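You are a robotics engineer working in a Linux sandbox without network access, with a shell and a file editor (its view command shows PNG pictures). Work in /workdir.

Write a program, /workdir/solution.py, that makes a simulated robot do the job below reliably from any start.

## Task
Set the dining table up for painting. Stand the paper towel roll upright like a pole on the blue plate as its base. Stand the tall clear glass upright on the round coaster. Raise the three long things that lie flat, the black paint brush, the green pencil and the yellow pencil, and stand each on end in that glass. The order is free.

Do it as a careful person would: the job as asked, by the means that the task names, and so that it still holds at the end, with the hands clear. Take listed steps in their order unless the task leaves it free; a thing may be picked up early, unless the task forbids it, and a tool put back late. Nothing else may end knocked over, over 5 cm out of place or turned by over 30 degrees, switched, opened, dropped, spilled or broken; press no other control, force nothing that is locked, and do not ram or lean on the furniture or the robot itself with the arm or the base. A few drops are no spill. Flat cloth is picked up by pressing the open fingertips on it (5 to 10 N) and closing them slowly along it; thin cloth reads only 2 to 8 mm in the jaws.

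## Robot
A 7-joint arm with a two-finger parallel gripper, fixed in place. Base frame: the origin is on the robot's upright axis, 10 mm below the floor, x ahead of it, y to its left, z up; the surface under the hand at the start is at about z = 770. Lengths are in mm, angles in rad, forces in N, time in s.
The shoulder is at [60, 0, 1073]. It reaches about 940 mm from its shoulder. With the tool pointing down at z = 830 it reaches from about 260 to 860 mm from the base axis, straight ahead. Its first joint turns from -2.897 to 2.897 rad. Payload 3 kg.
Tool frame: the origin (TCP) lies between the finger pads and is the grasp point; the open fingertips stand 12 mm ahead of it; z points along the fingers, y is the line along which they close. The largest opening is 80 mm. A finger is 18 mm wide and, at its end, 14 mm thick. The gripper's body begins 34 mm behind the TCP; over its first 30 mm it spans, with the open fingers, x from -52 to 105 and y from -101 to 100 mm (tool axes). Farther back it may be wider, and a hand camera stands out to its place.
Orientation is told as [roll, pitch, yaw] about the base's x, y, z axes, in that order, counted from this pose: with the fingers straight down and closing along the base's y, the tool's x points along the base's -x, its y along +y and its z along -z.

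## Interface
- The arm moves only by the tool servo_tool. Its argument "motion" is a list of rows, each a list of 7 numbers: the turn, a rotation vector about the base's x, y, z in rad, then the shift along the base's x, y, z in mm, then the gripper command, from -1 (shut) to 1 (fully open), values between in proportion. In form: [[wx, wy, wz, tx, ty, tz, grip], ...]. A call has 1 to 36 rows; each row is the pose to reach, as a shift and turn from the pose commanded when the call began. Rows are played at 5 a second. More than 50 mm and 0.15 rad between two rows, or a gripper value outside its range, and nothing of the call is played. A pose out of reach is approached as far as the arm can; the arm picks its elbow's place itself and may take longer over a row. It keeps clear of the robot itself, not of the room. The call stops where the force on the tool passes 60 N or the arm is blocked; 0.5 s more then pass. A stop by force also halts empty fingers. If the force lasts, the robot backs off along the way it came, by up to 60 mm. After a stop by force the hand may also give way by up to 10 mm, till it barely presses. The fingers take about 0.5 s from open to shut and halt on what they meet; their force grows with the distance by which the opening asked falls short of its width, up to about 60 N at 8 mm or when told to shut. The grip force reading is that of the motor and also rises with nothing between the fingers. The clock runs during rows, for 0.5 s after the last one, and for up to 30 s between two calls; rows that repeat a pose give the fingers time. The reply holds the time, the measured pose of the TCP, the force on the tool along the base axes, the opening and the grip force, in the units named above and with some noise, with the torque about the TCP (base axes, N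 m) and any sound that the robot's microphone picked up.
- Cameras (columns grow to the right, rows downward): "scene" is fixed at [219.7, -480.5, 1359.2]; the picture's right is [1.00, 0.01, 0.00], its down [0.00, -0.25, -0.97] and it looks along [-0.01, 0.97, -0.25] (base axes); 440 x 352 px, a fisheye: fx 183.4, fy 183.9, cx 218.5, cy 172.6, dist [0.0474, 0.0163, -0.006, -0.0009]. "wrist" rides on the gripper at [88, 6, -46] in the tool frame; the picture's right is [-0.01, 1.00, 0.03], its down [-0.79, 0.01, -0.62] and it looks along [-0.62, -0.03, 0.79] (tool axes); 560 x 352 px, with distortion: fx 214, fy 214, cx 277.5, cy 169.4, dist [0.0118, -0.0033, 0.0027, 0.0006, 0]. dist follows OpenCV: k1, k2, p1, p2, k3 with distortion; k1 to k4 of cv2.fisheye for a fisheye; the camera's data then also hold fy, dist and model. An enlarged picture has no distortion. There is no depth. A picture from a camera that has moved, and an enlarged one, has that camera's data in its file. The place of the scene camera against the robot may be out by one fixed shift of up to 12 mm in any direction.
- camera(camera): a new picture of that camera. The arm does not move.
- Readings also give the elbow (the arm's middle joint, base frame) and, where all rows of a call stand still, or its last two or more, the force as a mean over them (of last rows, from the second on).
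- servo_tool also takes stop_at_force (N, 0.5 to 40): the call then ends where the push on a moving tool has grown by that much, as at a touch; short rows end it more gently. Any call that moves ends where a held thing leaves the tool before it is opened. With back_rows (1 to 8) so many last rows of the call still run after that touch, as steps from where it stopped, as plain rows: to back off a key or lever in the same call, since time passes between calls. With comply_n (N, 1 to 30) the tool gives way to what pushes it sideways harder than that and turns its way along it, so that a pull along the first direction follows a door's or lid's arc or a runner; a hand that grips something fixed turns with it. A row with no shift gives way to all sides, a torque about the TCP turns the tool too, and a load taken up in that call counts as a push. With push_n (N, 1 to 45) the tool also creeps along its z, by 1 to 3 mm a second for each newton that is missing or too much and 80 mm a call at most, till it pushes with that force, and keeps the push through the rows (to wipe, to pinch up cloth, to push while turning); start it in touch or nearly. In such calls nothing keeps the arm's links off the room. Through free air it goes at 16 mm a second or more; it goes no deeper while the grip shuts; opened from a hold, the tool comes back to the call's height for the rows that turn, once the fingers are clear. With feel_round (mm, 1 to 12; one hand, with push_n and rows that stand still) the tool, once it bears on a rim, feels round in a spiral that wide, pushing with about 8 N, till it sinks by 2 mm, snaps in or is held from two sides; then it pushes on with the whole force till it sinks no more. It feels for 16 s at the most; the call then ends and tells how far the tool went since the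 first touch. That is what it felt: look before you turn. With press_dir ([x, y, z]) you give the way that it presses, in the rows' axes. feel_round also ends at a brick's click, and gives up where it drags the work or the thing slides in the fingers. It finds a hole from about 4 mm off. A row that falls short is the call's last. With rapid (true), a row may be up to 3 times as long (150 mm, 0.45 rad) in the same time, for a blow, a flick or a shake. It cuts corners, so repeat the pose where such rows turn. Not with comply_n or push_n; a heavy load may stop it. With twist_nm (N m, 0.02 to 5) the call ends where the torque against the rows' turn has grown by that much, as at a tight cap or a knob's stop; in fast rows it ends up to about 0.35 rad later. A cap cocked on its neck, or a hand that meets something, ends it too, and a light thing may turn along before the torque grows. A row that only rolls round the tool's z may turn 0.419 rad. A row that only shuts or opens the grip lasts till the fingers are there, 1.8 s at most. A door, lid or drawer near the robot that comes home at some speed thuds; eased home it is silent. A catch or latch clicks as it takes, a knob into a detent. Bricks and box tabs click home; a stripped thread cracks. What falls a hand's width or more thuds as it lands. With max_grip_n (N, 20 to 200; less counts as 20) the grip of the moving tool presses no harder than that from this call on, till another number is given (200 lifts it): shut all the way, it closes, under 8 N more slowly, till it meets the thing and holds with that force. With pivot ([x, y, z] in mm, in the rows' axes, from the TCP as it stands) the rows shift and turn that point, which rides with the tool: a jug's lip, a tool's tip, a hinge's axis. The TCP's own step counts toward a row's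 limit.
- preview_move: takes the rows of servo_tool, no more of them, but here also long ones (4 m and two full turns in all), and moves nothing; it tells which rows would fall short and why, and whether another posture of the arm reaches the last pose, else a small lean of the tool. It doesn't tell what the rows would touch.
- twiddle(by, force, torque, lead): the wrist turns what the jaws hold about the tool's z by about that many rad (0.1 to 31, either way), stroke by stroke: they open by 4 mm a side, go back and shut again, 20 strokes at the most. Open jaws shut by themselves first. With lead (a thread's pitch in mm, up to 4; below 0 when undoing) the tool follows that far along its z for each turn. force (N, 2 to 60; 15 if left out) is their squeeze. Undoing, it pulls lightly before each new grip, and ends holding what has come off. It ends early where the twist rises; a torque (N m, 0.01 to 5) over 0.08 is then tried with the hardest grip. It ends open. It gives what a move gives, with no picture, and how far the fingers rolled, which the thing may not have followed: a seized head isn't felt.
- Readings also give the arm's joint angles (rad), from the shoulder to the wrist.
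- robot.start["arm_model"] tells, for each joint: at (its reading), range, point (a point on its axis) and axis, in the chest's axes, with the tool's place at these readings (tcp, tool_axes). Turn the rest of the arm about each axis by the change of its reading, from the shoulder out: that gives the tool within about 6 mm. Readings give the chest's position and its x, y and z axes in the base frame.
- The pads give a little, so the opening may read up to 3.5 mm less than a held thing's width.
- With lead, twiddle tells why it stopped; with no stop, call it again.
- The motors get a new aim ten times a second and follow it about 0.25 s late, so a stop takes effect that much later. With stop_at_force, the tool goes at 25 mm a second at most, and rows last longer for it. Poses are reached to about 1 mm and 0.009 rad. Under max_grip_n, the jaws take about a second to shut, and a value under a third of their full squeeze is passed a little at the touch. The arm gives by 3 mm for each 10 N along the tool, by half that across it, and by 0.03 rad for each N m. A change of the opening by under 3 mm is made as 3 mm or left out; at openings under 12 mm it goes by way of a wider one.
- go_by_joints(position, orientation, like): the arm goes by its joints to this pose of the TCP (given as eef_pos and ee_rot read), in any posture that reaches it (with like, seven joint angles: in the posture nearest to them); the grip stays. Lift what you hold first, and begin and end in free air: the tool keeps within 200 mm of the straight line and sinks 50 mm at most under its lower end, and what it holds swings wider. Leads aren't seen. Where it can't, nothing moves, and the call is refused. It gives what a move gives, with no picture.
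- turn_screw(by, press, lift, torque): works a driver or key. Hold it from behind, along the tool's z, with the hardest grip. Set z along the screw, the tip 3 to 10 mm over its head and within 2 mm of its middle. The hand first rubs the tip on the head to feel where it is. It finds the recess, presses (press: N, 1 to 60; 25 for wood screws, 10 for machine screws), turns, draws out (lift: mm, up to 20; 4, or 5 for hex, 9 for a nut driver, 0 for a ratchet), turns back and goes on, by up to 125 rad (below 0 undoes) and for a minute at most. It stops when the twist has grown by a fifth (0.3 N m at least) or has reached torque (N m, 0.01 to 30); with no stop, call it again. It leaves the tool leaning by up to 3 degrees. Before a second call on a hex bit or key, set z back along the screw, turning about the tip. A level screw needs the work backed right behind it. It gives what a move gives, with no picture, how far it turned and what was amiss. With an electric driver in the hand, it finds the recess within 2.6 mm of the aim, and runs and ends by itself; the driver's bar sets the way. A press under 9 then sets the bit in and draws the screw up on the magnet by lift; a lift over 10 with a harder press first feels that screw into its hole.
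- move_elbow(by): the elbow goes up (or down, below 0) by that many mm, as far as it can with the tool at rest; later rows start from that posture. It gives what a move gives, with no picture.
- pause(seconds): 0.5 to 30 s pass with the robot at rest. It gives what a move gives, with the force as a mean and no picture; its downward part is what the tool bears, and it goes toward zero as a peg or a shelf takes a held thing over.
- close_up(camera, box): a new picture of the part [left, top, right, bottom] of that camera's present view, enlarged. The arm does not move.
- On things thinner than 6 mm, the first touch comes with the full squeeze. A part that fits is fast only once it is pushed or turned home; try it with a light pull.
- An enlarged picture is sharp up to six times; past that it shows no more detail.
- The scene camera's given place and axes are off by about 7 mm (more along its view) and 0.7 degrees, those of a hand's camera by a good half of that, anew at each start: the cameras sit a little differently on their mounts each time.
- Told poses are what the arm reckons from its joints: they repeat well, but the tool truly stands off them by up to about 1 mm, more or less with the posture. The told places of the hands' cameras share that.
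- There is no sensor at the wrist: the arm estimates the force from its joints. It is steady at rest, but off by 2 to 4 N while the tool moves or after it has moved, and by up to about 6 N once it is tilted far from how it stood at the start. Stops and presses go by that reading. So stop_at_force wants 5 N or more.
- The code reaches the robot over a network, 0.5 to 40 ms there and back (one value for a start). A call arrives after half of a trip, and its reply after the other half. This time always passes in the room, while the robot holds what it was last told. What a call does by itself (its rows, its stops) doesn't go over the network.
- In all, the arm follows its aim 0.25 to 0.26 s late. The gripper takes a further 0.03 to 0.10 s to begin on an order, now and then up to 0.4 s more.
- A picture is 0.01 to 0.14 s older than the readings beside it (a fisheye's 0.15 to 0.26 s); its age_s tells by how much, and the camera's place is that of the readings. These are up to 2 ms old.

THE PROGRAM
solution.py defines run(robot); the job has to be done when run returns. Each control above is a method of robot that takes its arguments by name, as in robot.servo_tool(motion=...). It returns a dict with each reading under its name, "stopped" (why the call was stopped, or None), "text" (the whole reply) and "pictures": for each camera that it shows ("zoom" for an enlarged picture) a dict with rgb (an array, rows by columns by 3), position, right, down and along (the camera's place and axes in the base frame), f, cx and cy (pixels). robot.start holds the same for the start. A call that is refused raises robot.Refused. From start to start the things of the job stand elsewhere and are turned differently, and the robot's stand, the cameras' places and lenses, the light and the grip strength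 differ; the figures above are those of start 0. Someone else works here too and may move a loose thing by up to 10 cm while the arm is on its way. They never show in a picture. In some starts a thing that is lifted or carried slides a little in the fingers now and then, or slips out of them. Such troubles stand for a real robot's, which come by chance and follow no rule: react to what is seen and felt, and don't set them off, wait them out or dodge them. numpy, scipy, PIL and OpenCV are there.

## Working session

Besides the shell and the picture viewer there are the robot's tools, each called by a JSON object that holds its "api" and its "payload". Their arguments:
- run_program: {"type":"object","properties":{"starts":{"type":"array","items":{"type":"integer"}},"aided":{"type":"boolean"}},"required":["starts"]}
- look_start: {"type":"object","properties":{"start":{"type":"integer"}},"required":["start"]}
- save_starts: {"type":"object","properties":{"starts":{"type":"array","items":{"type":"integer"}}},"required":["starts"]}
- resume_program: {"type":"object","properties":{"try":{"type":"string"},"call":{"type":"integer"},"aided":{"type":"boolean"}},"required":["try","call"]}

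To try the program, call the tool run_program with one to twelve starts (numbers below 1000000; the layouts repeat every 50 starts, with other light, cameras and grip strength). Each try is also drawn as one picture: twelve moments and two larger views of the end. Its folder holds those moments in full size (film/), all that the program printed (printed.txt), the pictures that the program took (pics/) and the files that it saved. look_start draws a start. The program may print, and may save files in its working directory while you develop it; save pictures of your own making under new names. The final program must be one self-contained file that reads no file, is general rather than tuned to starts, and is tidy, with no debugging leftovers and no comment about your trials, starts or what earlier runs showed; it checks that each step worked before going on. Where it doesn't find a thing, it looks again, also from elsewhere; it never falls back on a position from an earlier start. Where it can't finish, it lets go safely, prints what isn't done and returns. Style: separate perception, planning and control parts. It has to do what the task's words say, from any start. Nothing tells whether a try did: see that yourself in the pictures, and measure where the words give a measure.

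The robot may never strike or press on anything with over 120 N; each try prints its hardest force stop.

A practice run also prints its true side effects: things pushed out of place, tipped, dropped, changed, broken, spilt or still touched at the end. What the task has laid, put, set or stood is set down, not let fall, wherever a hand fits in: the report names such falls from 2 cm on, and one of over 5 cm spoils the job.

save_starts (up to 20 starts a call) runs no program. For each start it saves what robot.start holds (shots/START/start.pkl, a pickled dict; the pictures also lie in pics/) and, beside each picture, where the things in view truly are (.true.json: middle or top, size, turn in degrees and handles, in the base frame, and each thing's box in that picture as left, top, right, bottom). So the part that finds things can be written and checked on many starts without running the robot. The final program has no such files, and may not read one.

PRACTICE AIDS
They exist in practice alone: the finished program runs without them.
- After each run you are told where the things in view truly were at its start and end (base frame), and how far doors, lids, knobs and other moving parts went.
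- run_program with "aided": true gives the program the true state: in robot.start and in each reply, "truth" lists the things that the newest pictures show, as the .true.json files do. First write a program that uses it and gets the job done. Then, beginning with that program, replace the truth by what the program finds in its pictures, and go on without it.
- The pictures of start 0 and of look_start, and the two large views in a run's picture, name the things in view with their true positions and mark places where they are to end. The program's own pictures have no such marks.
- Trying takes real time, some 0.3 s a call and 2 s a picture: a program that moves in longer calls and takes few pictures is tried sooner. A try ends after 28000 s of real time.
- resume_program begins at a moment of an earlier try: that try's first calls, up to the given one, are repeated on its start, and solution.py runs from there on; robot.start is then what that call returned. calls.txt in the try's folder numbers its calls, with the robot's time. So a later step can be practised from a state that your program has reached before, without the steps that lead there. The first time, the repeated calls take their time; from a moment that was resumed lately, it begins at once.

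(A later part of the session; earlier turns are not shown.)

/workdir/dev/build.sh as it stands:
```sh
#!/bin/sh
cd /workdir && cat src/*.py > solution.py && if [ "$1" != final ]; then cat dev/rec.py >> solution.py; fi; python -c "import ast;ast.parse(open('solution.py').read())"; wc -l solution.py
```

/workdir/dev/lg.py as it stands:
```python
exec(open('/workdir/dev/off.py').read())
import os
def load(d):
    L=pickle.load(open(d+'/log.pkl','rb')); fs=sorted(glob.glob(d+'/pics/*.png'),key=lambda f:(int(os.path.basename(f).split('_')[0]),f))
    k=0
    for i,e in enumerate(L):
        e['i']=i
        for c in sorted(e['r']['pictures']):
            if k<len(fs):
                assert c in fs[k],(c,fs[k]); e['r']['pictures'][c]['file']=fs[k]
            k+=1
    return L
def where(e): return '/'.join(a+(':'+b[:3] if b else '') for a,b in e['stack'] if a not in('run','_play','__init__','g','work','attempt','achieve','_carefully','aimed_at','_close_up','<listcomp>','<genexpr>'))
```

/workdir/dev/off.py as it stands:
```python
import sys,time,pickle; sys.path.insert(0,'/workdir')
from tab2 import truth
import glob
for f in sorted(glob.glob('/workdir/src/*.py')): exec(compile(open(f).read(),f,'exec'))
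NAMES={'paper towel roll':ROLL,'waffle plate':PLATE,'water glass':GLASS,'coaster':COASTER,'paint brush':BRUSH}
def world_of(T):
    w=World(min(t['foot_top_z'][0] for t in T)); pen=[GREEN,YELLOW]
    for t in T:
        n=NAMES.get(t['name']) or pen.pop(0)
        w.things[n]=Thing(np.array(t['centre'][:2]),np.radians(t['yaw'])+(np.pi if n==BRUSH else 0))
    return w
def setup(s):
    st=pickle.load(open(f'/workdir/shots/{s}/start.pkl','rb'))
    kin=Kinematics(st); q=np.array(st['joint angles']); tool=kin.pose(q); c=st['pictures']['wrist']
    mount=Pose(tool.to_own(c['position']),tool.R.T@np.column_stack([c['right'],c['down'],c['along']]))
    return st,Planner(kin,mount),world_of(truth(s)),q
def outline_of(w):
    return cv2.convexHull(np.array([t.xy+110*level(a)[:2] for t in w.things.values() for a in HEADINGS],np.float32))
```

```bash
cd /workdir && sed -n 1,400p src/3_planning.py
```

```text
# ======================================================================================
# Planning
# ======================================================================================

HEADROOM = 800.0        # the arm stays this near the table top, under the lamp
HEADINGS = np.arange(24) * np.pi / 12
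NO_LOAD = np.zeros((0, 4))
OPENING = {ROLL: 76.0, GLASS: 80.0, BRUSH: 72.0, GREEN: 26.0, YELLOW: 26.0}
HOLD_FROM_MIDDLE = {BRUSH: 52.0, GREEN: 68.0, YELLOW: 68.0}
STICK_TILTS = (0.1, 0.3, 0.5, 0.7)
STICK_HOVER = 60.0
CLEARANCE = 15.0        # under the carried roll or glass: a drop from there doesn't topple it
LOW = 30.0              # they are carried over lower things and round taller ones
# For tilts of the hand: how deep under the top of the roll or glass the TCP can be, and how far
# short of its axis.
COLUMN_HOLDS = {ROLL: [(0.0, 16, 0), (0.35, 12, 0), (0.6, 7, 0), (1.0, -6, 12)],
                GLASS: [(0.0, 20, 0), (0.35, 17, 0), (0.6, 11, 0), (0.8, 7, 0), (1.0, 14, 8)]}
FIRM_TILTS = {ROLL: (0.0, 0.15, 0.3, 0.42), GLASS: (0.1, 0.3, 0.45, 0.6)}
SHALLOW_TILTS = {ROLL: (0.52, 0.6), GLASS: (0.8, 1.0)}


class Kinematics:
    """Forward and inverse kinematics of the arm, for many postures at once."""

    def __init__(self, start):
        model = start["arm_model"]
        chest, origin = np.array(start["chest axes"]).T, np.array(start["chest position"])
        self.zero = np.array(model["at"])
        self.low, self.high = np.array(model["range"]).T
        self.low[1] = max(self.low[1], -1.0)     # the elbow stays off the mast behind it
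        self.low[3] = max(self.low[3], 0.55)     # and is never quite stretched
        self.high[3] = min(self.high[3], 2.82)   # or quite folded
        self.points = np.array(model["point"]) @ chest.T + origin
        axes = np.array(model["axis"]) @ chest.T
        self.axes = axes / np.linalg.norm(axes, axis=1, keepdims=True)
        self.tcp = chest @ np.array(model["tcp"]) + origin
        self.tool = Rotation.from_matrix(chest @ np.array(model["tool_axes"]).T).as_matrix()
        self.skew = np.array([np.cross(np.eye(3), axis) for axis in self.axes])

    def forward(self, joints):
        """TCPs, tool axes, and a point on and the direction of each joint's axis."""
        angles = (np.atleast_2d(joints) - self.zero)[:, :, None, None]
        R, t = np.tile(np.eye(3), (len(angles), 1, 1)), np.zeros((len(angles), 3))
        points, axes = [], []
        for i, K in enumerate(self.skew):
            points.append(R @ self.points[i] + t)
            axes.append(R @ self.axes[i])
            R = R @ (np.eye(3) + np.sin(angles[:, i]) * K + (1 - np.cos(angles[:, i])) * (K @ K))
            t = points[-1] - R @ self.points[i]
        return R @ self.tcp + t, R @ self.tool, np.stack(points, 1), np.stack(axes, 1)

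    def pose(self, joints):
        p, R, _, _ = self.forward(joints)
        return Pose(p[0], R[0])

    def inverse(self, p, R, joints, rounds, relax=0):
        """Postures for the poses, from the seeds `joints`, and whether they reach them.
        In the first `relax` rounds the spare freedom moves towards an easy posture."""
        q = np.array(np.atleast_2d(joints), float)
        for done in range(rounds + 1):
            tcp, tool, points, axes = self.forward(q)
            error = np.concatenate([(p - tcp) / 500, turn_between(tool, R)], 1)
            if done == rounds:
                break
            Jt = np.concatenate([np.cross(axes, tcp[:, None] - points) / 500, axes], 2)
            J = Jt.transpose(0, 2, 1)
            pull = np.zeros_like(q)
            if done < relax:
                pull = np.clip(0.03 / (q - self.low) ** 2 - 0.03 / (self.high - q) ** 2, -.3, .3)
                pull[:, 2] -= 0.3 * q[:, 2]
            wanted = error[..., None] - J @ pull[..., None]
            step = pull + (Jt @ np.linalg.solve(J @ Jt + 5e-4 * np.eye(6), wanted))[..., 0]
            step *= 0.4 / np.maximum(np.abs(step).max(1, keepdims=True), 0.4)
            q = np.clip(q + step, self.low + 0.07, self.high - 0.07)
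        return q, np.linalg.norm(error, axis=1) < 2e-3

    def strain(self, q):
        """How awkward postures are."""
        margin = np.minimum(q - self.low, self.high - q)
        return ((0.12 / np.maximum(margin, 0.02)).sum(-1)
                + 0.3 * np.abs(q[..., 2]) + 0.1 * np.abs(q[..., 4]))


def hand_balls(opening):
    """Balls (x, y, z, radius in the tool frame) that fill out the hand and the wrist."""
    balls = [(0, y, -53, 20) for y in np.linspace(-84, 84, 7)]
    balls += [(0, y, -80, 29) for y in np.linspace(-76, 76, 5)]
    for side in (-1, 1):
        balls += [(0, side * (opening / 2 + 7), 3, 10), (0, side * (opening / 2 + 17), -22, 12),
                  (-8, side * 90, -44, 12), (8, side * 90, -44, 12),
                  (-41, side * 12, -57, 15), (-41, side * 12, -74, 15), (0, side * 65, -118, 28)]
    balls += [(93, 0, -61, 25), (55, 0, -82, 13)]
    balls += [(0, 0, -130, 48), (0, 0, -180, 50), (0, 0, -228, 50)]
    return np.array(balls, float)


def stick_balls(name, pose):
    """Balls that fill out a stick with that pose."""
    radius = HEIGHT[name] / 2
    along = np.linspace(-1, 1, 17) * (LENGTH[name] / 2 - radius)
    rows = [0 * along]
    if name == BRUSH:
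        rows += [side * (np.interp(along, *BRUSH_OUTLINE.T) - radius) for side in (-1, 1)]
    centres = np.vstack([np.column_stack([along, across, 0 * along]) for across in rows])
    return np.column_stack([pose.to_base(centres), np.full(len(centres), radius)])


class Obstacles:
    """The room round the arm: the table top, the headroom and upright columns for the things.
    A tall thing that has not been found yet may stand anywhere."""

    def __init__(self, world, without=()):
        self.table, self.ceiling = world.table, world.table + HEADROOM
        self.floor = world.table + max(HEIGHT[name] * (name not in world.things)
                                       for name in (ROLL, GLASS))
        columns = [(SHOULDER[0], SHOULDER[1], 110.0, SHOULDER[2] + 60)]
        for name, thing in world.things.items():
            if name in without:
                continue
            top = world.top_of(name)
            if name == BRUSH:
                columns += [(*(top + s * level(thing.heading))[:2],
                             np.interp(s, *BRUSH_OUTLINE.T) + 2, top[2])
                            for s in np.linspace(-100, 100, 13)]
            elif name in PENCILS:
                columns += [(*(top + s * level(thing.heading))[:2], 5.0, top[2])
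                            for s in np.linspace(-82, 82, 15)]
            else:
                columns.append((*top[:2], RADIUS[name] + 1, top[2] + 4 * (name == PLATE)))
            if name == GLASS:
                floor = world.foot_of(GLASS)[2] + GLASS_FLOOR
                columns += [(*thing.xy, SPREAD[stick], floor + LENGTH[stick])
                            for stick in world.standing]
        self.columns = np.array(columns)

    def gap_to_things(self, centres, radii, columns=None):
        """Least gap of each set of balls (sets x balls x 3)."""
        x, y, radius, top = (self.columns if columns is None else columns).T
        across = np.hypot(centres[..., 0, None] - x, centres[..., 1, None] - y) - radius
        above = centres[..., 2, None] - top
        gaps = (np.hypot(np.maximum(across, 0), np.maximum(above, 0))
                + np.minimum(np.maximum(across, above), 0))
        return (gaps.min(-1) - radii).min(-1)

    def gap_to_room(self, centres, radii):
        z = centres[..., 2]
        return (np.minimum(z - self.floor, self.ceiling - z) - radii).min(-1)

    def hand_gap(self, p, R, balls, near_table=False):
        centres = balls[:, :3] @ np.swapaxes(R, -1, -2) + p[:, None]
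        gap = self.gap_to_things(centres, balls[:, 3])
        return gap if near_table else np.minimum(gap, self.gap_to_room(centres, balls[:, 3]))

    def arm_gap(self, points, axes):
        elbow, wrist, along, across = points[:, 3], points[:, 5], axes[:, 4], axes[:, 5]
        centres = np.stack([elbow, wrist - 290 * along, wrist - 200 * along,
                            wrist - 110 * along + 55 * across, wrist + 70 * across, wrist], 1)
        radii = np.array([105.0, 80.0, 75.0, 60.0, 62.0, 62.0])
        gap = self.gap_to_room(centres, radii)
        if len(self.columns) > 1:
            gap = np.minimum(gap, self.gap_to_things(centres, radii, self.columns[1:]))
        return gap

    def _sideways(self, places, radius):
        """Gaps of an upright column at some places to all the others, and their heights."""
        x, y, other, top = self.columns.T
        return np.hypot(places[:, :1] - x, places[:, 1:] - y) - other - radius, top - self.table

    def column_gap(self, places, radius, taller_than=0.0):
        gaps, heights = self._sideways(places, radius)
        return gaps[:, heights > taller_than].min()

    def hurdles(self, places, radius):
        """How much a carried column has to rise at some places to get over the low things."""
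        gaps, heights = self._sideways(places, radius)
        slopes = heights + 3.0 - 1.5 * np.maximum(gaps - 15.0, 0.0)
        return slopes.max(1, where=heights < LOW, initial=0.0)

    def hidden(self, eye, targets):
        """For each target, whether a thing stands between it and the eye."""
        rays = targets[:, None] + np.linspace(0.1, 1, 16)[:, None] * (eye - targets)[:, None]
        return self.gap_to_things(rays, 0.0) < 0


@dataclass
class Move:
    """Straight legs through `poses`; `joints` is the posture at the first of them."""
    poses: list
    cost: float = 0.0
    heading: float = 0.0
    tilt: float = 0.0
    side: int = 0
    back: float = 0.0
    joints: np.ndarray = None


def crowding(gap, roomy=35.0):
    """Cost of passing something by the gap."""
    return np.where(gap < 3.0, np.inf, 4.0 * np.clip(1 - gap / roomy, 0, 1) ** 2)


def stacked(poses):
    return np.array([pose.p for pose in poses]), np.array([pose.R for pose in poses])


def stick_grasp(table, middle, heading, tilt, back):
    """The hand astride a lying stick, `back` from its middle, the fingertips on the table."""
    rise = 12.0 * np.cos(tilt) + 9.0 * np.sin(tilt)
    return Pose(at_height(middle, table + rise) - back * level(heading), hand_axes(heading, tilt))


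def held_stick(name, tilt, back):
    """A grasped stick in the tool frame; its own x runs along it, away from the fingers."""
    tool = stick_grasp(0.0, (0.0, 0.0), 0.0, tilt, back)
    return Pose(tool.to_own(HEIGHT[name] / 2 * UP), tool.R.T)


def held_column(name, tilt, side):
    """The middle of the grasped roll's or glass's top, in the tool frame."""
    tilts, depths, shorts = np.transpose(COLUMN_HOLDS[name])
    return np.array([np.interp(tilt, tilts, shorts), -48.5 * side,
                     np.interp(tilt, tilts, depths)]) @ hand_axes(0.0, tilt)


def column_grasp(name, top, heading, tilt, side):
    """The hand on the roll's wall, one finger in its core, or across the glass's rim."""
    R = hand_axes(heading, tilt)
    return Pose(top - R @ held_column(name, tilt, side), R)


class Planner:
    """Chooses grasps, viewpoints and ways that the arm reaches without touching anything."""

    def __init__(self, kinematics, camera_mount):
        self.kin = kinematics
        self.mount = camera_mount
        self.random = np.random.default_rng(0)

    # ---- judging moves -------------------------------------------------------------------

    def ranked(self, moves, obstacles, balls, near=(), near_table=False):
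        """The moves that can be made, with their postures, the cheapest first."""
        if not moves:
            return []
        stages = [stacked([move.poses[k] for move in moves]) for k in range(len(moves[0].poses))]
        gap = np.min([obstacles.hand_gap(p, R, balls, near_table) for p, R in stages], 0)
        cost = np.array([move.cost for move in moves]) + crowding(gap)
        p, R = stages[-1]
        in_reach = np.linalg.norm(p - 210 * R[:, :, 2] - SHOULDER, axis=1) < 810
        seeds = np.array([(0, 0.3, 0, 1.8, q5, 0.9, q7)
                          for q5 in (-1.3, 0, 1.3) for q7 in (-2.6, 0.8)])
        owner = np.repeat(np.flatnonzero(in_reach & np.isfinite(cost)), len(seeds))
        if not len(owner):
            return []
        q = np.tile(seeds, (len(owner) // len(seeds), 1))
        q[:, 0] = [bearing(place) for place in p[owner]]
        worst = np.zeros(len(q))
        for k, (p, R) in enumerate(reversed(stages)):
            q, reached = self.kin.inverse(p[owner], R[owner], q, *((8, 0) if k else (36, 26)))
            _, _, points, axes = self.kin.forward(q)
            here = self.kin.strain(q) + crowding(obstacles.arm_gap(points, axes))
            worst = np.maximum(worst, np.where(reached, here, np.inf))
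        total = cost[owner] + worst
        for posture in near:
            total += 0.12 * np.abs(q - posture).max(1)
        best = {}
        for i in np.argsort(total):
            if np.isfinite(total[i]) and owner[i] not in best:
                best[owner[i]] = replace(moves[owner[i]], cost=float(total[i]), joints=q[i])
        return list(best.values())

    def tracked(self, joints, poses, obstacles):
        """Posture after straight legs through the poses, or None if the arm can't follow."""
        q = np.atleast_2d(joints)
        for pose in steps_along(poses, 40.0, 0.2):
            q, reached = self.kin.inverse(pose.p, pose.R, q, 6)
            _, _, points, axes = self.kin.forward(q)
            if not reached[0] or obstacles.arm_gap(points, axes)[0] < 0:
                return None
        return q[0]

    # ---- ways through free air -----------------------------------------------------------

    def _gaps(self, postures, obstacles, balls):
        p, R, points, axes = self.kin.forward(postures)
        return np.minimum(obstacles.hand_gap(p, R, balls), obstacles.arm_gap(points, axes))

    def _detours(self, joints):
        """Postures above the given one, and with the arm drawn in."""
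        pose = self.kin.pose(joints)
        inwards = np.sign(480 - distance(pose.p, SHOULDER)) * level(bearing(pose.p))
        places = np.array([pose.p + up * UP + back * inwards for up, back in
                           ((40, 0), (100, 0), (180, 40), (60, 120), (280, 120))])
        q, _ = self.kin.inverse(places, pose.R, np.tile(joints, (len(places), 1)), 10)
        folded = np.array([bearing(pose.p), -0.2, 0, 2.0, 0, 1.2, joints[6]])
        return [*q, folded, np.concatenate([folded[:4], joints[4:]]),
                joints - [0, 0.3, 0, 0.2, 0, 0, 0]]

    def way(self, start, goal, obstacles, balls):
        """Postures that lead from start to goal, joined by straight lines in joint space."""
        nodes = np.array([start, goal, *self._detours(start), *self._detours(goal)])
        for margin, extra in ((50.0, 0), (35.0, 18), (20.0, 0), (8.0, 18)):
            scattered = nodes[:extra] + self.random.normal(0, 0.3, (extra, 7))
            nodes = np.vstack([nodes, scattered])
            nodes[2:] = np.clip(nodes[2:], self.kin.low + 0.1, self.kin.high - 0.1)
            path = self._shortest(nodes, margin, obstacles, balls)
            if path:
                return [q for a, b in zip(path, path[1:])
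                        for q in self._short_hops(nodes[a], nodes[b])]
        return None

    def _shortest(self, nodes, margin, obstacles, balls):
        """Numbers of the nodes on the shortest way from node 0 to node 1 that keeps the margin
        (or, near those two, the gap that they have)."""
        at_node = self._gaps(nodes, obstacles, balls)
        usable = {1, *np.flatnonzero(at_node > margin)}
        needed = np.minimum(margin, at_node - 3)
        queue = [(0.0, [0])]
        while queue:
            length, path = heapq.heappop(queue)
            here = path[-1]
            if len(path) > 1:
                if here not in usable:
                    continue
                before = path[-2]
                count = int(np.abs(nodes[here] - nodes[before]).max() / 0.03) + 3
                gaps = self._gaps(np.linspace(nodes[before], nodes[here], count), obstacles, balls)
                if (gaps < np.interp(np.linspace(0, 1, count), [0, 0.4, 0.6, 1],
                                     [needed[before], margin, margin, needed[here]])).any():
                    continue
            if here == 1:
                return path
            usable.discard(here)
            for other in usable:
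                hop = 0.7 + np.linalg.norm(nodes[other] - nodes[here])
                heapq.heappush(queue, (length + hop, path + [other]))
        return None

    def _short_hops(self, a, b):
        """Cuts a joint move into hops in which the TCP keeps near the straight line."""
        p = self.kin.forward(np.linspace(a, b, 15))[0]
        bulge = np.linalg.norm(p - np.linspace(p[0], p[-1], 15), axis=1).max()
        if bulge < 160 and p[:, 2].min() > min(p[0, 2], p[-1, 2]) - 35:
            return [b]
        return self._short_hops(a, (a + b) / 2) + self._short_hops((a + b) / 2, b)

    # ---- bare places ---------------------------------------------------------------------

    def _bare_places(self, world, obstacles, room, length=0.0):
        """Places within easy reach that have `room` round a line pointing away from the robot."""
        along = np.linspace(-0.45, 0.45, 7) * length
        for out, angle in itertools.product(range(420, 790, 60), np.linspace(-2.6, 2.6, 53)):
            covered = SHOULDER[:2] + np.outer(out + along, level(angle)[:2])
            if (min(map(world.inside_table, covered)) > room
                    and obstacles.column_gap(covered, room) > 0):
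                yield Thing(covered.mean(0), angle)

    def free_spots(self, world, name, near):
        """The thing on bare places of the table, the nearest to `near` first."""
        spots = self._bare_places(world, Obstacles(world, without=[name]),
                                  RADIUS.get(name, 35.0) + 20.0, LENGTH.get(name, 0.0))
        return sorted(spots, key=lambda spot: distance(spot.xy, near))

    def table_touches(self, world, joints):
        """Ways to set the fingertips on the bare table, well away from all things."""
        obstacles = Obstacles(world)
        moves = []
        for spot in self._bare_places(world, obstacles, 50.0):
            touch = stick_grasp(world.table, spot.xy, spot.heading + np.pi, 0.1, 0.0)
            room = obstacles.column_gap(spot.xy[None], 0.0)
            moves.append(Move([touch.raised(STICK_HOVER), touch],
                              abs(distance(spot.xy, SHOULDER) - 540) / 200 - min(room, 160) / 50))
        return self.ranked(moves, obstacles, hand_balls(80), [joints], near_table=True)

    # ---- viewpoints ----------------------------------------------------------------------

    def view_pose(self, target, heading, tilt, reach, aside=0.0):
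        """The pose from which the camera sees the target `reach` away, `aside` off its axis."""
        ray = self.mount.R @ np.array([np.sin(aside), -0.1, np.cos(aside)])
        R = hand_axes(heading, tilt)
        return Pose(target - R @ (self.mount.p + reach * ray / np.linalg.norm(ray)), R)

    def overview(self, world, direction, joints):
        """High views from near the robot outwards."""
        place = at_height(SHOULDER + 400 * level(direction), world.table + 450)
        moves = [Move([Pose(place, hand_axes(direction + np.pi, 0.2))])]
        return self.ranked(moves, Obstacles(world), hand_balls(80), [joints])

    def cross_view(self, world, aside, out, heading, tilt, joints):
        """High views of the table, `aside` of its middle's direction and about `out` from the
        shoulder, with the hand turned against that direction by about `heading`."""
        direction = world.table_bearing() + aside
        moves = []
        for nearer, off, lean in itertools.product((0, 80), (-0.3, 0, 0.3), (-0.2, 0, 0.2)):
            target = at_height(SHOULDER + (out - nearer) * level(direction), world.table)
            pose = self.view_pose(target, direction + heading + off, tilt + lean, 500)
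            moves.append(Move([pose], nearer / 100 + abs(off) + 3 * abs(lean)))
        return self.ranked(moves, Obstacles(world), hand_balls(80), [joints])

    def viewpoints(self, world, name, near, load, slanted, unlike):
```

```bash
cd /workdir && sed -n 400,640p src/3_planning.py; cat src/4_control.py
```

```text
    def viewpoints(self, world, name, near, load, slanted, unlike):
        """Clear views of a thing's top, slanted or from as steeply above as may be, and from
        other sides than the camera places `unlike`."""
        screens = Obstacles(world, without=set(world.things) - {ROLL, GLASS} | {name})
        target = world.top_of(name)
        rim = circle(RADIUS.get(name, 100.0), 12)
        reach = 330.0 if name not in BASE_OF else 260.0 if slanted else 210.0
        moves = []
        for heading, tilt, aside, farther in itertools.product(
                HEADINGS[::2], (-0.15, 0.0) if slanted else (-0.15, 0.15, 0.45, 0.7),
                (-0.5, 0.5) if len(load) else (0.0,), (1.0, 1.35)):
            pose = self.view_pose(target, heading, tilt, reach * farther, aside)
            eye = pose.to_base(self.mount.p)
            slant = 0.0 if slanted else np.arctan2(distance(eye, target), eye[2] - target[2])
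            cost = 2.0 * slant ** 2 + 2.0 * (farther - 1)
            cost += 6.0 * np.sqrt(screens.hidden(eye, target + rim).mean())
            cost += sum(6.0 * max(0.0, 1 - distance(eye, old) / (0.7 * reach)) for old in unlike)
            moves.append(Move([pose], cost))
        balls = np.vstack([hand_balls(80), load]) + [0, 0, 0, 30]
        return self.ranked(moves, Obstacles(world), balls, near)

    # ---- the roll and the glass ----------------------------------------------------------

    def column_moves(self, world, name, thing, holds, hover, near=()):
        """Ways down onto the roll or glass standing as `thing`, for holds (tilt, side)."""
        top = world.with_thing(name, thing).top_of(name)
        easiest = 0.15 if name == ROLL else 0.3
        moves = []
        for heading, (tilt, side) in itertools.product(HEADINGS, holds):
            grasp = column_grasp(name, top, heading, tilt, side)
            moves.append(Move([grasp.raised(hover), grasp], 4.0 * (tilt - easiest) ** 2,
                              heading, tilt, side))
        return self.ranked(moves, Obstacles(world, without=[name]),
                           hand_balls(OPENING[name]), near)

    def column_step(self, world, name, joints):
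        """A grasp of the roll or glass and where to carry it, or None.  If it stands partly
        on its base or can't be gripped firmly where it is, it is set on a bare place first."""
        goal, firm = world.things[BASE_OF[name]], FIRM_TILTS[name]
        pick = not world.overlaps_base(name) and self.column_pick(world, name, goal, firm, joints)
        if pick:
            return pick, goal
        for spot in self.free_spots(world, name, world.things[name].xy)[:24:3]:
            if self.column_pick(world.with_thing(name, spot), name, goal, firm, joints):
                pick = self.column_pick(world, name, spot, firm + SHALLOW_TILTS[name], joints)
                if pick:
                    return pick, spot
        pick = self.column_pick(world, name, goal, firm + SHALLOW_TILTS[name], joints)
        return pick and (pick, goal)

    def column_pick(self, world, name, goal, tilts, joints):
        """A grasp of the roll or glass from which it can be carried to `goal`, or None."""
        holds = list(itertools.product(tilts, (-1, 1) if name == ROLL else (0,)))
        picks = self.column_moves(world, name, world.things[name], holds, 65.0, [joints])
        places = self.column_moves(world, name, goal, holds, 50.0)
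        pairs = sorted(((pick.cost + place.cost + 0.4 * abs(pick.joints[6] - place.joints[6]), i)
                        for i, pick in enumerate(picks) for place in places
                        if (pick.tilt, pick.side) == (place.tilt, place.side)))
        for i in list(dict.fromkeys(i for _, i in pairs))[:8]:
            pick = picks[i]
            held = self.tracked(pick.joints, pick.poses, Obstacles(world, without=[name]))
            if held is None:
                continue
            carry = self.column_carry(world, name, goal, pick, pick.poses[-1], held)
            if carry:
                return replace(pick, cost=pick.cost + carry.cost)
        return None

    def column_carry(self, world, name, goal, hold, start, joints):
        """A low way for the held roll or glass, if it can be over bare table, from just lifted
        to set down at `goal`; or None."""
        obstacles = Obstacles(world, without=[name])
        clutter = Obstacles(world, without=[name, BASE_OF[name]])
        balls, radius = hand_balls(OPENING[name]), RADIUS[name]
        seat = world.with_thing(name, goal).foot_of(name)[2] - world.table
        best = None
        for route in self._routes(world, name, goal, hold, start):
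            if best and route.cost >= best.cost:
                break
            end = route.poses[-1]
            p, R = stacked([start, *steps_along(route.poses, 15.0, 0.1)])
            column = (p + R @ held_column(name, hold.tilt, hold.side))[:, :2]
            p[:, 2] = end.p[2] - seat + CLEARANCE + obstacles.hurdles(column, radius)
            cost = float(route.cost + 0.01 * clutter.hurdles(column, radius).sum()
                         + crowding(obstacles.hand_gap(p, R, balls).min())
                         + crowding(obstacles.column_gap(column, radius, LOW) + 2))
            poses = list(map(Pose, p, R))
            if (cost < (best.cost if best else np.inf)
                    and self.tracked(joints, [start, *poses[::2]], obstacles) is not None):
                best = replace(route, poses=[*poses, end], cost=cost)
        return best

    def _routes(self, world, name, goal, hold, start):
        """Two straight legs that take the held roll or glass to `goal`, the cheapest first."""
        held = held_column(name, hold.tilt, hold.side)
        origin = start.to_base(held)
        middle = (origin + at_height(goal.xy, origin[2])) / 2
        vias = middle + np.vstack([circle(0, 1), *(circle(r, 12) for r in (60, 130, 210, 300))])
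        routes = []
        for place in self.column_moves(world, name, goal, [(hold.tilt, hold.side)], 50.0)[:12]:
            end = place.poses[-1]
            swing = turn_between(start.R, end.R)
            halfway = turn(swing / 2) @ start.R
            for via in vias:
                detour = distance(origin, via) + distance(via, goal.xy) - distance(origin, goal.xy)
                routes.append(Move([start, Pose(via - halfway @ held, halfway), end],
                                   place.cost + 0.4 * np.linalg.norm(swing) + detour / 150))
        return sorted(routes, key=lambda route: route.cost)

    def roll_tipping(self, world, joints):
        """For a roll too far away to be gripped, a way to hook a fingertip into its core, tip it
        towards the robot till the fingers fit round its wall, and stand it up there; or None."""
        obstacles, top = Obstacles(world, without=[ROLL]), world.top_of(ROLL)
        moves = []
        for side, aside, nearer in itertools.product((-1, 1), (-0.4, 0.0, 0.4), (70.0, 100.0)):
            out, heading = level(bearing(top) + aside), bearing(top) + 0.85 * side
            hook = column_grasp(ROLL, top, bearing(top) + 0.5 * side, 1.0, side)
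            grasp = Pose(column_grasp(ROLL, top, heading, 1.0, side).p - 6.0 * UP,
                         hand_axes(heading, 0.3))
            edge = world.foot_of(ROLL) - RADIUS[ROLL] * out
            tipped = Pose(edge, turn(0.23 * np.cross(out, UP))).carrying(grasp.shifted(-edge))
            stood = grasp.shifted(-nearer * out)
            room = obstacles.column_gap((top - nearer * out)[None, :2], RADIUS[ROLL])
            moves.append(Move([hook.raised(50), hook, tipped, stood.raised(12), stood],
                              abs(aside) + float(crowding(room)), heading, 0.3, side))
        moves = self.ranked(moves, obstacles, hand_balls(OPENING[ROLL]), [joints])
        return moves[0] if moves else None

    # ---- the long things -----------------------------------------------------------------

    def _stick_grasps(self, world, name, thing, holds, near=()):
        """Ways down onto a stick lying as `thing`, for holds (flip, tilt, way back from its
        middle); the fingers lean along the stick."""
        moves = []
        for flip, tilt, back in holds:
            heading = thing.heading + flip
            grasp = stick_grasp(world.table, thing.xy, heading, tilt, back)
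            moves.append(Move([grasp.raised(STICK_HOVER), grasp.raised(35), grasp],
                              2.0 * (tilt - 0.4) ** 2, heading, tilt, back=back))
        return self.ranked(moves, Obstacles(world, without=[name]), hand_balls(OPENING[name]),
                           near, near_table=True)

    def _insertion_costs(self, world, name):
        """For each tilt of the grasp, what it costs to bring the stick into the glass."""
        return {tilt: min((move.cost for move in self.insertions(world, name, tilt)),
                          default=np.inf) for tilt in STICK_TILTS}

    def stick_pick(self, world, name, joints, then=None):
        """A grasp near the end that will be the top and that suits the glass, or None."""
        then = then or self._insertion_costs(world, name)
        flips = (0.0,) if name == BRUSH else (0.0, np.pi)
        holds = itertools.product(flips, [tilt for tilt in then if np.isfinite(then[tilt])],
                                  [HOLD_FROM_MIDDLE[name]])
        picks = [replace(pick, cost=pick.cost + then[pick.tilt])
                 for pick in self._stick_grasps(world, name, world.things[name], holds, [joints])]
        return min(picks, key=lambda move: move.cost, default=None)

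    def stick_shift(self, world, final, name, joints):
        """A grasp anywhere along a hemmed-in stick and a way to lay it down where it can be
        picked up in the world `final`; or None."""
        backs = (-80.0, -50.0, 50.0, 80.0) if name == BRUSH else (-60.0, -30.0, 0.0, 30.0, 60.0)
        thing = world.things[name]
        grasps = self._stick_grasps(world, name, thing,
                                    itertools.product((0.0, np.pi), STICK_TILTS, backs), [joints])
        if not grasps:
            return None
        grasp = min(grasps, key=lambda move: move.cost + abs(move.back) / 100)
        hold = (grasp.heading - thing.heading, grasp.tilt, grasp.back)
        then = self._insertion_costs(final, name)
        for laid in self.free_spots(world, name, thing.xy)[:40]:
            pick = self.stick_pick(final.with_thing(name, laid), name, joints, then)
            downs = pick and self._stick_grasps(world, name, laid, [hold], [grasp.joints])
            if downs and pick.cost < min(then.values()) + 2.5 and downs[0].cost < 3:
                return grasp, downs[0]
        return None

    def ways_down(self, world, name, hold, joints):
        """Ways to lay a held stick on the bare table."""
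        spots = self.free_spots(world, name, self.kin.pose(joints).p)[:20:2]
        moves = [move for spot in spots for move in
                 self._stick_grasps(world, name, spot, [(0.0, hold.tilt, hold.back)], [joints])]
        return sorted(moves, key=lambda move: move.cost)

    def rake(self, world, name, joints):
        """A way to draw a stick that lies crosswise out of reach nearer, or None."""
        thing = world.things[name]
        heading = min((thing.heading + np.pi / 2, thing.heading - np.pi / 2),
                      key=lambda angle: abs(wrapped(angle - bearing(thing.xy))))
        beyond = 45.0 if name == BRUSH else 17.0
        moves = []
        for tilt, along, pull in itertools.product((0.25, 0.45, 0.65, 0.85), (-55.0, 0.0, 55.0),
                                                   (70.0, 110.0)):
            spot = thing.xy + along * level(thing.heading)[:2]
            down = stick_grasp(world.table, spot, heading, tilt, -beyond)
            moves.append(Move([down.raised(STICK_HOVER), down, down.shifted(-pull * level(heading))],
                              4.0 * tilt + (abs(along) - pull) / 100, heading, tilt))
        moves = self.ranked(moves, Obstacles(world, without=[name]), hand_balls(OPENING[name]),
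                            [joints], near_table=True)
        return moves[0] if moves else None

    def insertions(self, world, name, tilt, near=()):
        """Ways to lower a stick, grasped with `tilt`, onto the glass's floor: high over it,
        at its rim, at its floor, and drawn back.  A pencil is stood against the wall, in line
        with the hand, which leaves the middle free for the flat brush."""
        held = held_stick(name, tilt, HOLD_FROM_MIDDLE[name])
        tip = held.to_base([LENGTH[name] / 2, 0, 0])
        if name == BRUSH:
            lines = [(0.0, 0.0, 0.0, 0.0), (0.0, 9.0, 4.0, 0.3), (np.pi, 9.0, 4.0, 0.3)]
        else:
            lines = [(side + off, 15.0, 26.0, 0.5 * abs(off) + 0.4 * (side == 0))
                     for side in (0.0, np.pi) for off in (-0.7, 0.0, 0.7)]
        moves = []
        for heading in HEADINGS:
            options = []
            for side, low, high, cost in lines:
                out = level(heading + side)
                lean = (high - low) / (HEIGHT[GLASS] - GLASS_FLOOR)
                R = turn(lean * np.cross(UP, out)) @ hand_axes(heading, tilt - np.pi / 2)
                end = Pose(world.foot_of(GLASS) + GLASS_FLOOR * UP + low * out - R @ tip, R)
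                cost += self._tightness(world, name, end, stick_balls(name, held))
                options.append(Move([end.raised(205), end.raised(140), end,
                                     end.shifted(-75 * R[:, 2])], cost, heading, tilt))
            moves += sorted(options, key=lambda move: move.cost)[:2]
        return self.ranked(moves, Obstacles(world, without=[GLASS]), hand_balls(OPENING[name]), near)

    def _tightness(self, world, name, end, load):
        """Cost of how near the hand comes to the glass, and the hand and its load to what
        stands in it, on the way straight down to `end`."""
        glass = Obstacles(replace(world, things={GLASS: world.things[GLASS]}, standing={}))
        hand = hand_balls(60 if name == BRUSH else 15)
        cost = crowding(glass.gap_to_things(end.to_base(hand[:, :3]), hand[:, 3]), roomy=12.0)
        for other, ends in world.standing.items():
            columns = np.insert(world.foot_of(GLASS) + np.linspace(*ends, 16), 2,
                                20.0 if other == BRUSH else 4.0, axis=1)
            for balls in (hand, load):
                gap = glass.gap_to_things(end.to_base(balls[:, :3]), balls[:, 3], columns)
                cost += 0.15 * np.clip(6.0 - gap, 0.0, 20.0)
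        return float(cost)


# ======================================================================================
# Control
# ======================================================================================

TOUCH_LEAD = 0.6        # a touch is felt this far before the fingertips' told place


def floats(values):
    return [float(value) for value in values]


class Arm:
    """Moves the hand and the fingers and keeps the last readings."""

    def __init__(self, robot, planner):
        self.robot = robot
        self.planner = planner
        self.reading = robot.start
        self.aim = self.pose            # the commanded pose, from which rows count
        self.opening = self.width       # the commanded opening
        self.load = NO_LOAD             # balls that fill out a held stick

    @property
    def pose(self):
        return tool_pose(self.reading)

    @property
    def joints(self):
        return np.array(self.reading["joint angles"], float)

    @property
    def width(self):
        return float(self.reading["gripper_width"])

    def _play(self, poses, **options):
        """Plays one row for each pose; True if none of them was cut short."""
        grip = float(np.clip(self.opening / 40 - 1, -1, 1))
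        for first in range(0, len(poses), 36):
            part = poses[first:first + 36]
            rows = [floats([*turn_between(self.aim.R, pose.R), *(pose.p - self.aim.p), grip])
                    for pose in part]
            try:
                self.reading = self.robot.servo_tool(motion=rows, **options)
            except self.robot.Refused as refusal:
                raise Trouble(f"a move was refused: {refusal}") from refusal
            if not self._arrived(part[-1]):
                return False
        return True

    def _arrived(self, goal):
        """Whether a call has ended at its goal, but for what the arm gives under load."""
        pose, load = self.pose, np.linalg.norm(self.reading["contact_force"])
        askew = np.linalg.norm(turn_between(pose.R, goal.R))
        arrived = (not self.reading["stopped"] and askew < 0.04 + load / 200
                   and np.linalg.norm(pose.p - goal.p) < 4.0 + 0.7 * load)
        self.aim = goal if arrived else Pose(pose.p, goal.R if askew < 0.015 else pose.R)
        return arrived

    def follow(self, *poses, speed=150.0):
        """Straight legs through the poses, at `speed` mm/s; True if the last was reached."""
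        return self._play(steps_along([self.aim, *poses], speed / 5, speed / 1500))

    def move(self, *poses, speed=80.0):
        """Straight legs that must not be cut short."""
        if not self.follow(*poses, speed=speed):
            raise Trouble(f"the arm was stopped: {self.reading['stopped']}")

    def feel(self, *poses, force=5.0):
        """Goes slowly through the poses, most slowly to the last; True if it met something."""
        *first, last = self.aim, *poses
        steps = steps_along(first, 5.0, 0.05) + steps_along([first[-1], last], 2.0, 0.05)
        return not self._play(steps, stop_at_force=force)

    def touch_down(self, goal, spare):
        """Goes to `goal` and up to `spare` below it till it bears on something.  Returns how
        high over `goal` it did, or None.  An early stop has to come twice to count."""
        stopped_at = None
        for _ in range(5):
            close = goal.raised(min(15.0, self.aim.p[2] - goal.p[2]))
            if not self.feel(close, goal.raised(-spare)):
                return None
            height = self.pose.p[2] - goal.p[2]
            if height < 2.5 or (stopped_at is not None and stopped_at - height < 2.0):
                break
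            stopped_at = height
            self.follow(self.aim.raised(3))
        return float(height)

    def carry(self, poses):
        """Takes a held thing slowly through the poses.  Where that meets resistance, it feels
        whether the thing has slid down and bears on something."""
        for _ in range(8):
            if self._play(steps_along([self.aim, *poses], 30.0, 0.12), stop_at_force=6.0):
                return
            here = self.aim
            self.move(here.raised(6.0))
            if self.width < 2.5 or self.feel(here.raised(-4.0)):
                break
            passed = np.argmin([distance(pose.p, here.p) for pose in poses])
            poses = poses[passed + 1:] or poses[-1:]
        raise Trouble("it slid in the fingers or met something")

    def open_to(self, opening):
        if opening != self.opening:
            self.opening = opening
            self._play([self.aim] * 2)

    def grip(self, force):
        self.opening = 0.0
        self._play([self.aim] * 3, max_grip_n=force)

    def holds_something(self):
        """Whether the shut fingers, once they have come to rest, stand apart."""
        self.reading = self.robot.pause(seconds=1.0)
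        return self.opening == 0.0 and self.width > 2.5

    def travel(self, world, moves):
        """Goes through free air to the beginning of the first move to which there is a way,
        and returns that move."""
        balls = np.vstack([hand_balls(self.width), self.load])
        for move in moves[:6]:
            way = self.planner.way(self.joints, move.joints, Obstacles(world), balls)
            if way:
                if not all(map(self._swing_to, way)):
                    raise Trouble(f"the arm was stopped: {self.reading['stopped']}")
                return move
        raise Trouble("the arm has no free way")

    def _swing_to(self, joints):
        """One move in joint space; True if it arrived."""
        kin = self.planner.kin
        goal = kin.pose(joints)
        angles = Rotation.from_matrix(goal.R @ TOOL_AT_ZERO).as_euler("xyz")
        try:
            self.reading = self.robot.go_by_joints(
                position=floats(goal.p), orientation=floats(angles), like=floats(joints))
        except self.robot.Refused:
            return self.follow(*map(kin.pose, np.linspace(self.joints, joints, 12)[1:]))
        return self._arrived(goal)
```

```bash
cd /workdir && cat dev/ed.py dev/rec.py dev/t_sticks.py dev/d.sh dev/pic.py; ls dev; ls runs | tail -40
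```

```text
def load_src(n):
    global p,s
    import glob; p=glob.glob('/workdir/src/%d_*'%n)[0]; s=open(p).read()
def save(): open(p,'w').write(s)
def rep(a,b):
    global s
    assert s.count(a)==1,(s.count(a),a); s=s.replace(a,b); save()
def between(a,b,new):
    global s
    assert s.count(a)==1,(s.count(a),a); i=s.index(a); j=s.index(b,i) if b else len(s); s=s[:i]+new+s[j:]; save()

# ---- development recorder ----
import pickle as _pickle, sys as _sys, time as _time
class _Rec:
    def __init__(s,robot):
        s._r=robot; s.start=robot.start; s.Refused=robot.Refused; s.log=[]; s._add('start',{},robot.start)
    def _add(s,name,kw,r):
        f=_sys._getframe(2); st=[]; w=None
        while f:
            if f.f_code.co_filename.endswith('solution.py'):
                st.append((f.f_code.co_name,f.f_locals.get('name') if isinstance(f.f_locals.get('name'),str) else None))
                if f.f_code.co_name=='work':
                    j=f.f_locals['self']; W=j.world
                    w=dict(table=W.table,things={n:(t.xy,t.heading) for n,t in W.things.items()},standing=dict(W.standing),outline=W.outline,corr=tuple(j.scout.eyes.correction),load=j.arm.load,tilt=j.hold and j.hold.tilt)
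            f=f.f_back
        r={k:v for k,v in r.items() if k!='text'}
        r['pictures']={c:{a:b for a,b in p.items() if a!='rgb'} for c,p in r.get('pictures',{}).items()}
        s.log.append(dict(call=name,kw=kw,r=r,stack=st[::-1],world=w))
    def __getattr__(s,name):
        def f(**kw):
            try: r=getattr(s._r,name)(**kw)
            except s.Refused as e:
                print('REFUSED',name,e); raise
            s._add(name,kw,r); return r
        return f
def _fmt(x):
    if isinstance(x,Thing): return '(%.1f %.1f h%.0f)'%(*x.xy,np.degrees(x.heading))
    if isinstance(x,Move): return 'Move(c%.1f h%.0f t%.2f)'%(x.cost,np.degrees(x.heading),x.tilt)
    if isinstance(x,Pose): return str(np.round(x.p,1))
    if isinstance(x,tuple): return ' '.join(map(_fmt,x))
    if isinstance(x,np.ndarray): return str(np.round(x).astype(int).tolist()) if x.size<7 else ''
    if isinstance(x,(float,np.floating)): return '%.2f'%x
    return str(x)
_run=run
def run(robot):
    rec=_Rec(robot); t=_time.time(); out=open('dbg.txt','w'); G=globals()
    def traced(f,label,after=None):
        def g(*a,**k):
            r=f(*a,**k)
            if _sys._getframe(1).f_code.co_name!='<genexpr>':
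                out.write('%d %s %s<%s %s\n'%(len(rec.log)-1,label,' '.join(x for x in a if isinstance(x,str)),_sys._getframe(1).f_code.co_name,_fmt(after(*a) if after else r))); out.flush()
            return r
        return g
    for n in ('search','still_there','search_in_glass','calibrate'): G[n]=traced(G[n],n)
    G['print']=traced(print,'PRINT',lambda *a:str(a[-1]))
    Arm.touch_down=traced(Arm.touch_down,'touch'); Arm.grip=traced(Arm.grip,'grip',lambda s,f:s.width); Arm.travel=traced(Arm.travel,'travel'); Arm.carry=traced(Arm.carry,'carried')
    try: _run(rec)
    finally:
        _pickle.dump(rec.log,open('log.pkl','wb')); out.write('real %.0f s, cpu %.0f s\n'%(_time.time()-t,_time.process_time())); out.flush()
exec(open('/workdir/dev/uv.py').read())
import collections
out=collections.defaultdict(list)
for d in sorted(sum((glob.glob('runs/%s_*'%a) for a in sys.argv[1:]),[])):
    L=load(d); z=zooms(L,'survey','wide_views'); corr=Pose(*L[-1]['world']['corr']); V=[view_at(L,i) for i in z]
    for v in V: v.pose=v.told.carrying(corr)
    k=[e['i'] for e in L if 'survey' in where(e)][-1]+1; w0=world_at(L[k])
    for n in STICKS:
        f,t=search(V,w0,n,w0.outline,80); out['survey '+n].append((f,d[-3:],distance(t.xy,w0.things[n].xy)))
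        h=level(t.heading)*LENGTH[n]/2; sol=np.vstack([w0.top_of(n)+e*h+circle(32 if n==BRUSH else 10) for e in (-1,1)])
        for a in range(len(V)-12,len(V),4):
            f,t=search([v.without([sol]) for v in V[a:a+4]],w0,n,w0.outline,80); out['false '+n].append((-f,d[-3:],z[a]))
        for i in zooms(L,'look_at:'+n[:3])[:1]:
            w=world_at(L[i]); f,t=search([view_at(L,i)],w,n,w.things[n].xy,110); out['near '+n].append((f,d[-3:],distance(t.xy,world_at(L[i+1]).things[n].xy)))
        for i in zooms(L,'confirm:'+n[:3])[:1]:
            w=world_at(L[i]); f,t=fit_stick([view_at(L,i).without(screens(w,n))],n,w.table,w.things[n],.45); out['hover '+n].append((f,d[-3:],distance(t.xy,w.things[n].xy)))
for k in sorted(out): o=sorted(out[k]); print(k,' '.join('%.2f@%s/%.0f'%x for x in o[:4]),'med %.2f'%o[len(o)//2][0],'maxd %.0f'%max(x[2] for x in o))
#!/bin/bash
# d.sh RUN from to [exclude-regex]
awk -v a=$2 -v b=$3 '$1>=a && $1<=b' /workdir/runs/$1/dbg.txt | grep -v "travel.*look_at\|travel.*_views_from\|^[0-9]* calib\|confirm True\|_take_column None\|${4:-XXXX}" | sed 's/search //; s/towel //g; s/<find_near//; s/<find_on_table/:T/; s/ h0)/)/; s/ f0.0//; s/<_carefully.*//; s/<<dictcomp>//; s/search_in_glass/IN/; s/ pencil//g; s/<seen_in_glass//; s/, /,/g' | tr '\n' ';'; echo
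exec(open('/workdir/dev/uv.py').read())
ims=[]
for a in sys.argv[1:]:
    d,ii=a.split(':'); L=load(glob.glob('runs/'+d.replace('/','_start'))[0])
    for i in ii.split(','):
        v=view_at(L,int(i)); ims.append(((v.bgr*(0.55+0.45*v.clear[...,None])).astype(np.uint8),d+':'+i))
sheet(ims,4,'/tmp/s.png',(376,235))
aided.py
base0.py
build.sh
d.sh
d1.py
e1.py
e2.py
e3.py
e4.py
e5.py
e6.py
e7.py
e8.py
ed.py
ends.py
g.py
inhand.py
kin0.py
lay.py
lg.py
mock.py
off.py
outl.py
pic.py
rec.py
resume.py
show.py
t_cal.py
t_local.py
t_mock.py
t_plan.py
t_sticks.py
t_survey.py
uv.py
vw.py
013_start6
013_start8
013_start9
014_start3
014_start5
014_start6
014_start9
015_start400
015_start401
015_start410
015_start422
016_start400
017_start400
018_start400
019_start400
020_start422
021_start400
021_start401
021_start422
021_start436
022_start452
022_start453
022_start454
022_start455
022_start456
022_start457
022_start458
022_start459
022_start460
022_start461
022_start462
022_start463
023_start462
024_start462
025_start462
026_start462
027_start462
028_start462
029_start462
030_start462
```

```bash
cd /workdir && cat dev/t_mock.py dev/resume.py dev/ends.py dev/uv.py
```

```text
exec(open('/workdir/dev/off.py').read()); exec(open('/workdir/dev/mock.py').read())
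import traceback
for n in map(int,sys.argv[1:]):
    m=Mock(n); T=patch(m); t=time.time()
    try: u=Job(m).work()
    except Exception as e: u=traceback.format_exc(-3)
    print(n,u or '',m.n,'%.0fs'%(time.time()-t),end='; ',flush=True)
# resume.py RUN CALL experiment.py : builds solution.py with a Job restored from a log
exec(open('/workdir/dev/lg.py').read())
import base64
L=pickle.load(open('runs/%s/log.pkl'%sys.argv[1],'rb')); i=int(sys.argv[2])
blob=base64.b64encode(pickle.dumps((L[0]['r'],L[i+1]['world']))).decode()
s=''.join(open(f).read() for f in sorted(glob.glob('src/*.py')))+'''
import pickle,base64
def restored(robot):
    st,w=pickle.loads(base64.b64decode(%r)); st['pictures']['wrist']['rgb']=np.zeros((352,560,3),np.uint8)
    class R:
        start=st
        def __getattr__(s,n): return getattr(robot,n)
    j=Job(R()); j.arm.__init__(robot,j.planner); W=j.world
    W.table=w['table']; W.things={n:Thing(*t[:2]) for n,t in w['things'].items()}; W.standing=w['standing']; W.outline=w['outline']; j.scout.eyes.correction=Pose(*w['corr'])
    return j
'''%blob+open(sys.argv[3]).read()
open('solution.py','w').write(s)
exec(open('/workdir/dev/uv.py').read())
ims=[]
for d in sorted(glob.glob('runs/%s_*'%sys.argv[1])):
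    L=load(d); z=zooms(L,'seen_in_glass')[-2:]+zooms(L,'look_at:pla')[-1:]
    ims+=[(view_at(L,i).bgr,'%s:%d'%(d.split('start')[1],i)) for i in z]
for a in sys.argv[2:]:
    d,i=a.split(':'); ims.append((view_at(load('runs/'+d),int(i)).bgr,a))
sheet(ims,6,'/tmp/s.png',(256,160))
exec(open('/workdir/dev/lg.py').read())
from mont import mont
cv2.setNumThreads(1)
def world_at(e):
    w=e['world']; return World(w['table'],{n:Thing(*t[:2]) for n,t in w['things'].items()},dict(w['standing']),w['outline'])
def view_at(L,i):
    e=L[i]; p=dict(e['r']['pictures']['zoom']); bgr=cv2.imread(p['file']); p['rgb']=bgr[...,::-1]; v=View(p,Pose(*e['world']['corr'])); v.bgr=bgr
    r=next(x['r'] for x in L[i::-1] if x['call']!='close_up')
    class A: width=r['gripper_width']; load=e['world']['load']; pose=tool_pose(r)
    return Scout(A,None,None,None)._past_hand(v)
def zooms(L,*keys): return [e['i'] for e in L if e['call']=='close_up' and 'file' in e['r']['pictures']['zoom'] and all(k in where(e) for k in keys)]
def sheet(ims,cols,f,size=(380,340)):
    o=[]
    for im,t in ims:
        k=min(size[0]/im.shape[1],size[1]/im.shape[0]); r=cv2.resize(im,None,fx=k,fy=k,interpolation=cv2.INTER_AREA); c=np.zeros((size[1],size[0],3),np.uint8); c[:r.shape[0],:r.shape[1]]=r[:size[1],:size[0]]
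        cv2.putText(c,t,(4,16),0,.5,(0,0,0),3); cv2.putText(c,t,(4,16),0,.5,(255,255,255),1); o.append(c)
    o+=[0*o[0]]*(-len(o)%cols); cv2.imwrite(f,np.vstack([np.hstack(o[i:i+cols]) for i in range(0,len(o),cols)]))
```

```bash
cd /workdir && export OMP_NUM_THREADS=1 OPENBLAS_NUM_THREADS=1 && dev/build.sh && cat dev/lg.py && time python dev/t_sticks.py 021 022
```

```text
2005 solution.py
exec(open('/workdir/dev/off.py').read())
import os
def load(d):
    L=pickle.load(open(d+'/log.pkl','rb')); fs=sorted(glob.glob(d+'/pics/*.png'),key=lambda f:(int(os.path.basename(f).split('_')[0]),f))
    k=0
    for i,e in enumerate(L):
        e['i']=i
        for c in sorted(e['r']['pictures']):
            if k<len(fs):
                assert c in fs[k],(c,fs[k]); e['r']['pictures'][c]['file']=fs[k]
            k+=1
    return L
def where(e): return '/'.join(a+(':'+b[:3] if b else '') for a,b in e['stack'] if a not in('run','_play','__init__','g','work','attempt','achieve','_carefully','aimed_at','_close_up','<listcomp>','<genexpr>'))
false brush -0.49@459/41 -0.47@458/41 -0.44@422/41 -0.39@463/39 med -0.30 maxd 49
false green pencil -0.55@455/38 -0.50@400/27 -0.47@400/32 -0.39@461/39 med -0.08 maxd 49
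false yellow pencil -0.78@400/27 -0.66@455/33 -0.65@401/32 -0.64@453/38 med -0.38 maxd 49
hover brush 0.65@455/1 0.65@462/1 0.66@463/1 0.66@400/2 med 0.69 maxd 4
hover green pencil -0.00@422/0 0.81@452/2 0.81@456/5 0.83@460/5 med 0.87 maxd 8
hover yellow pencil 0.68@454/7 0.72@463/8 0.73@401/3 0.78@459/3 med 0.85 maxd 8
near brush 0.67@458/0 0.70@400/0 0.77@453/0 0.78@452/0 med 0.81 maxd 0
near green pencil 0.74@453/1 0.77@462/0 0.78@455/1 0.79@452/1 med 0.89 maxd 2
near yellow pencil 0.45@456/2 0.55@454/2 0.55@422/0 0.81@459/0 med 0.90 maxd 4
survey brush 0.70@452/0 0.71@436/1 0.72@462/0 0.73@457/0 med 0.76 maxd 1
survey green pencil 0.87@436/1 0.90@422/0 0.90@463/1 0.91@457/1 med 0.92 maxd 1
survey yellow pencil 0.86@461/2 0.86@400/0 0.90@452/0 0.91@462/0 med 0.92 maxd 2
real	5m39.405s
user	5m38.315s
sys	0m0.887s
```

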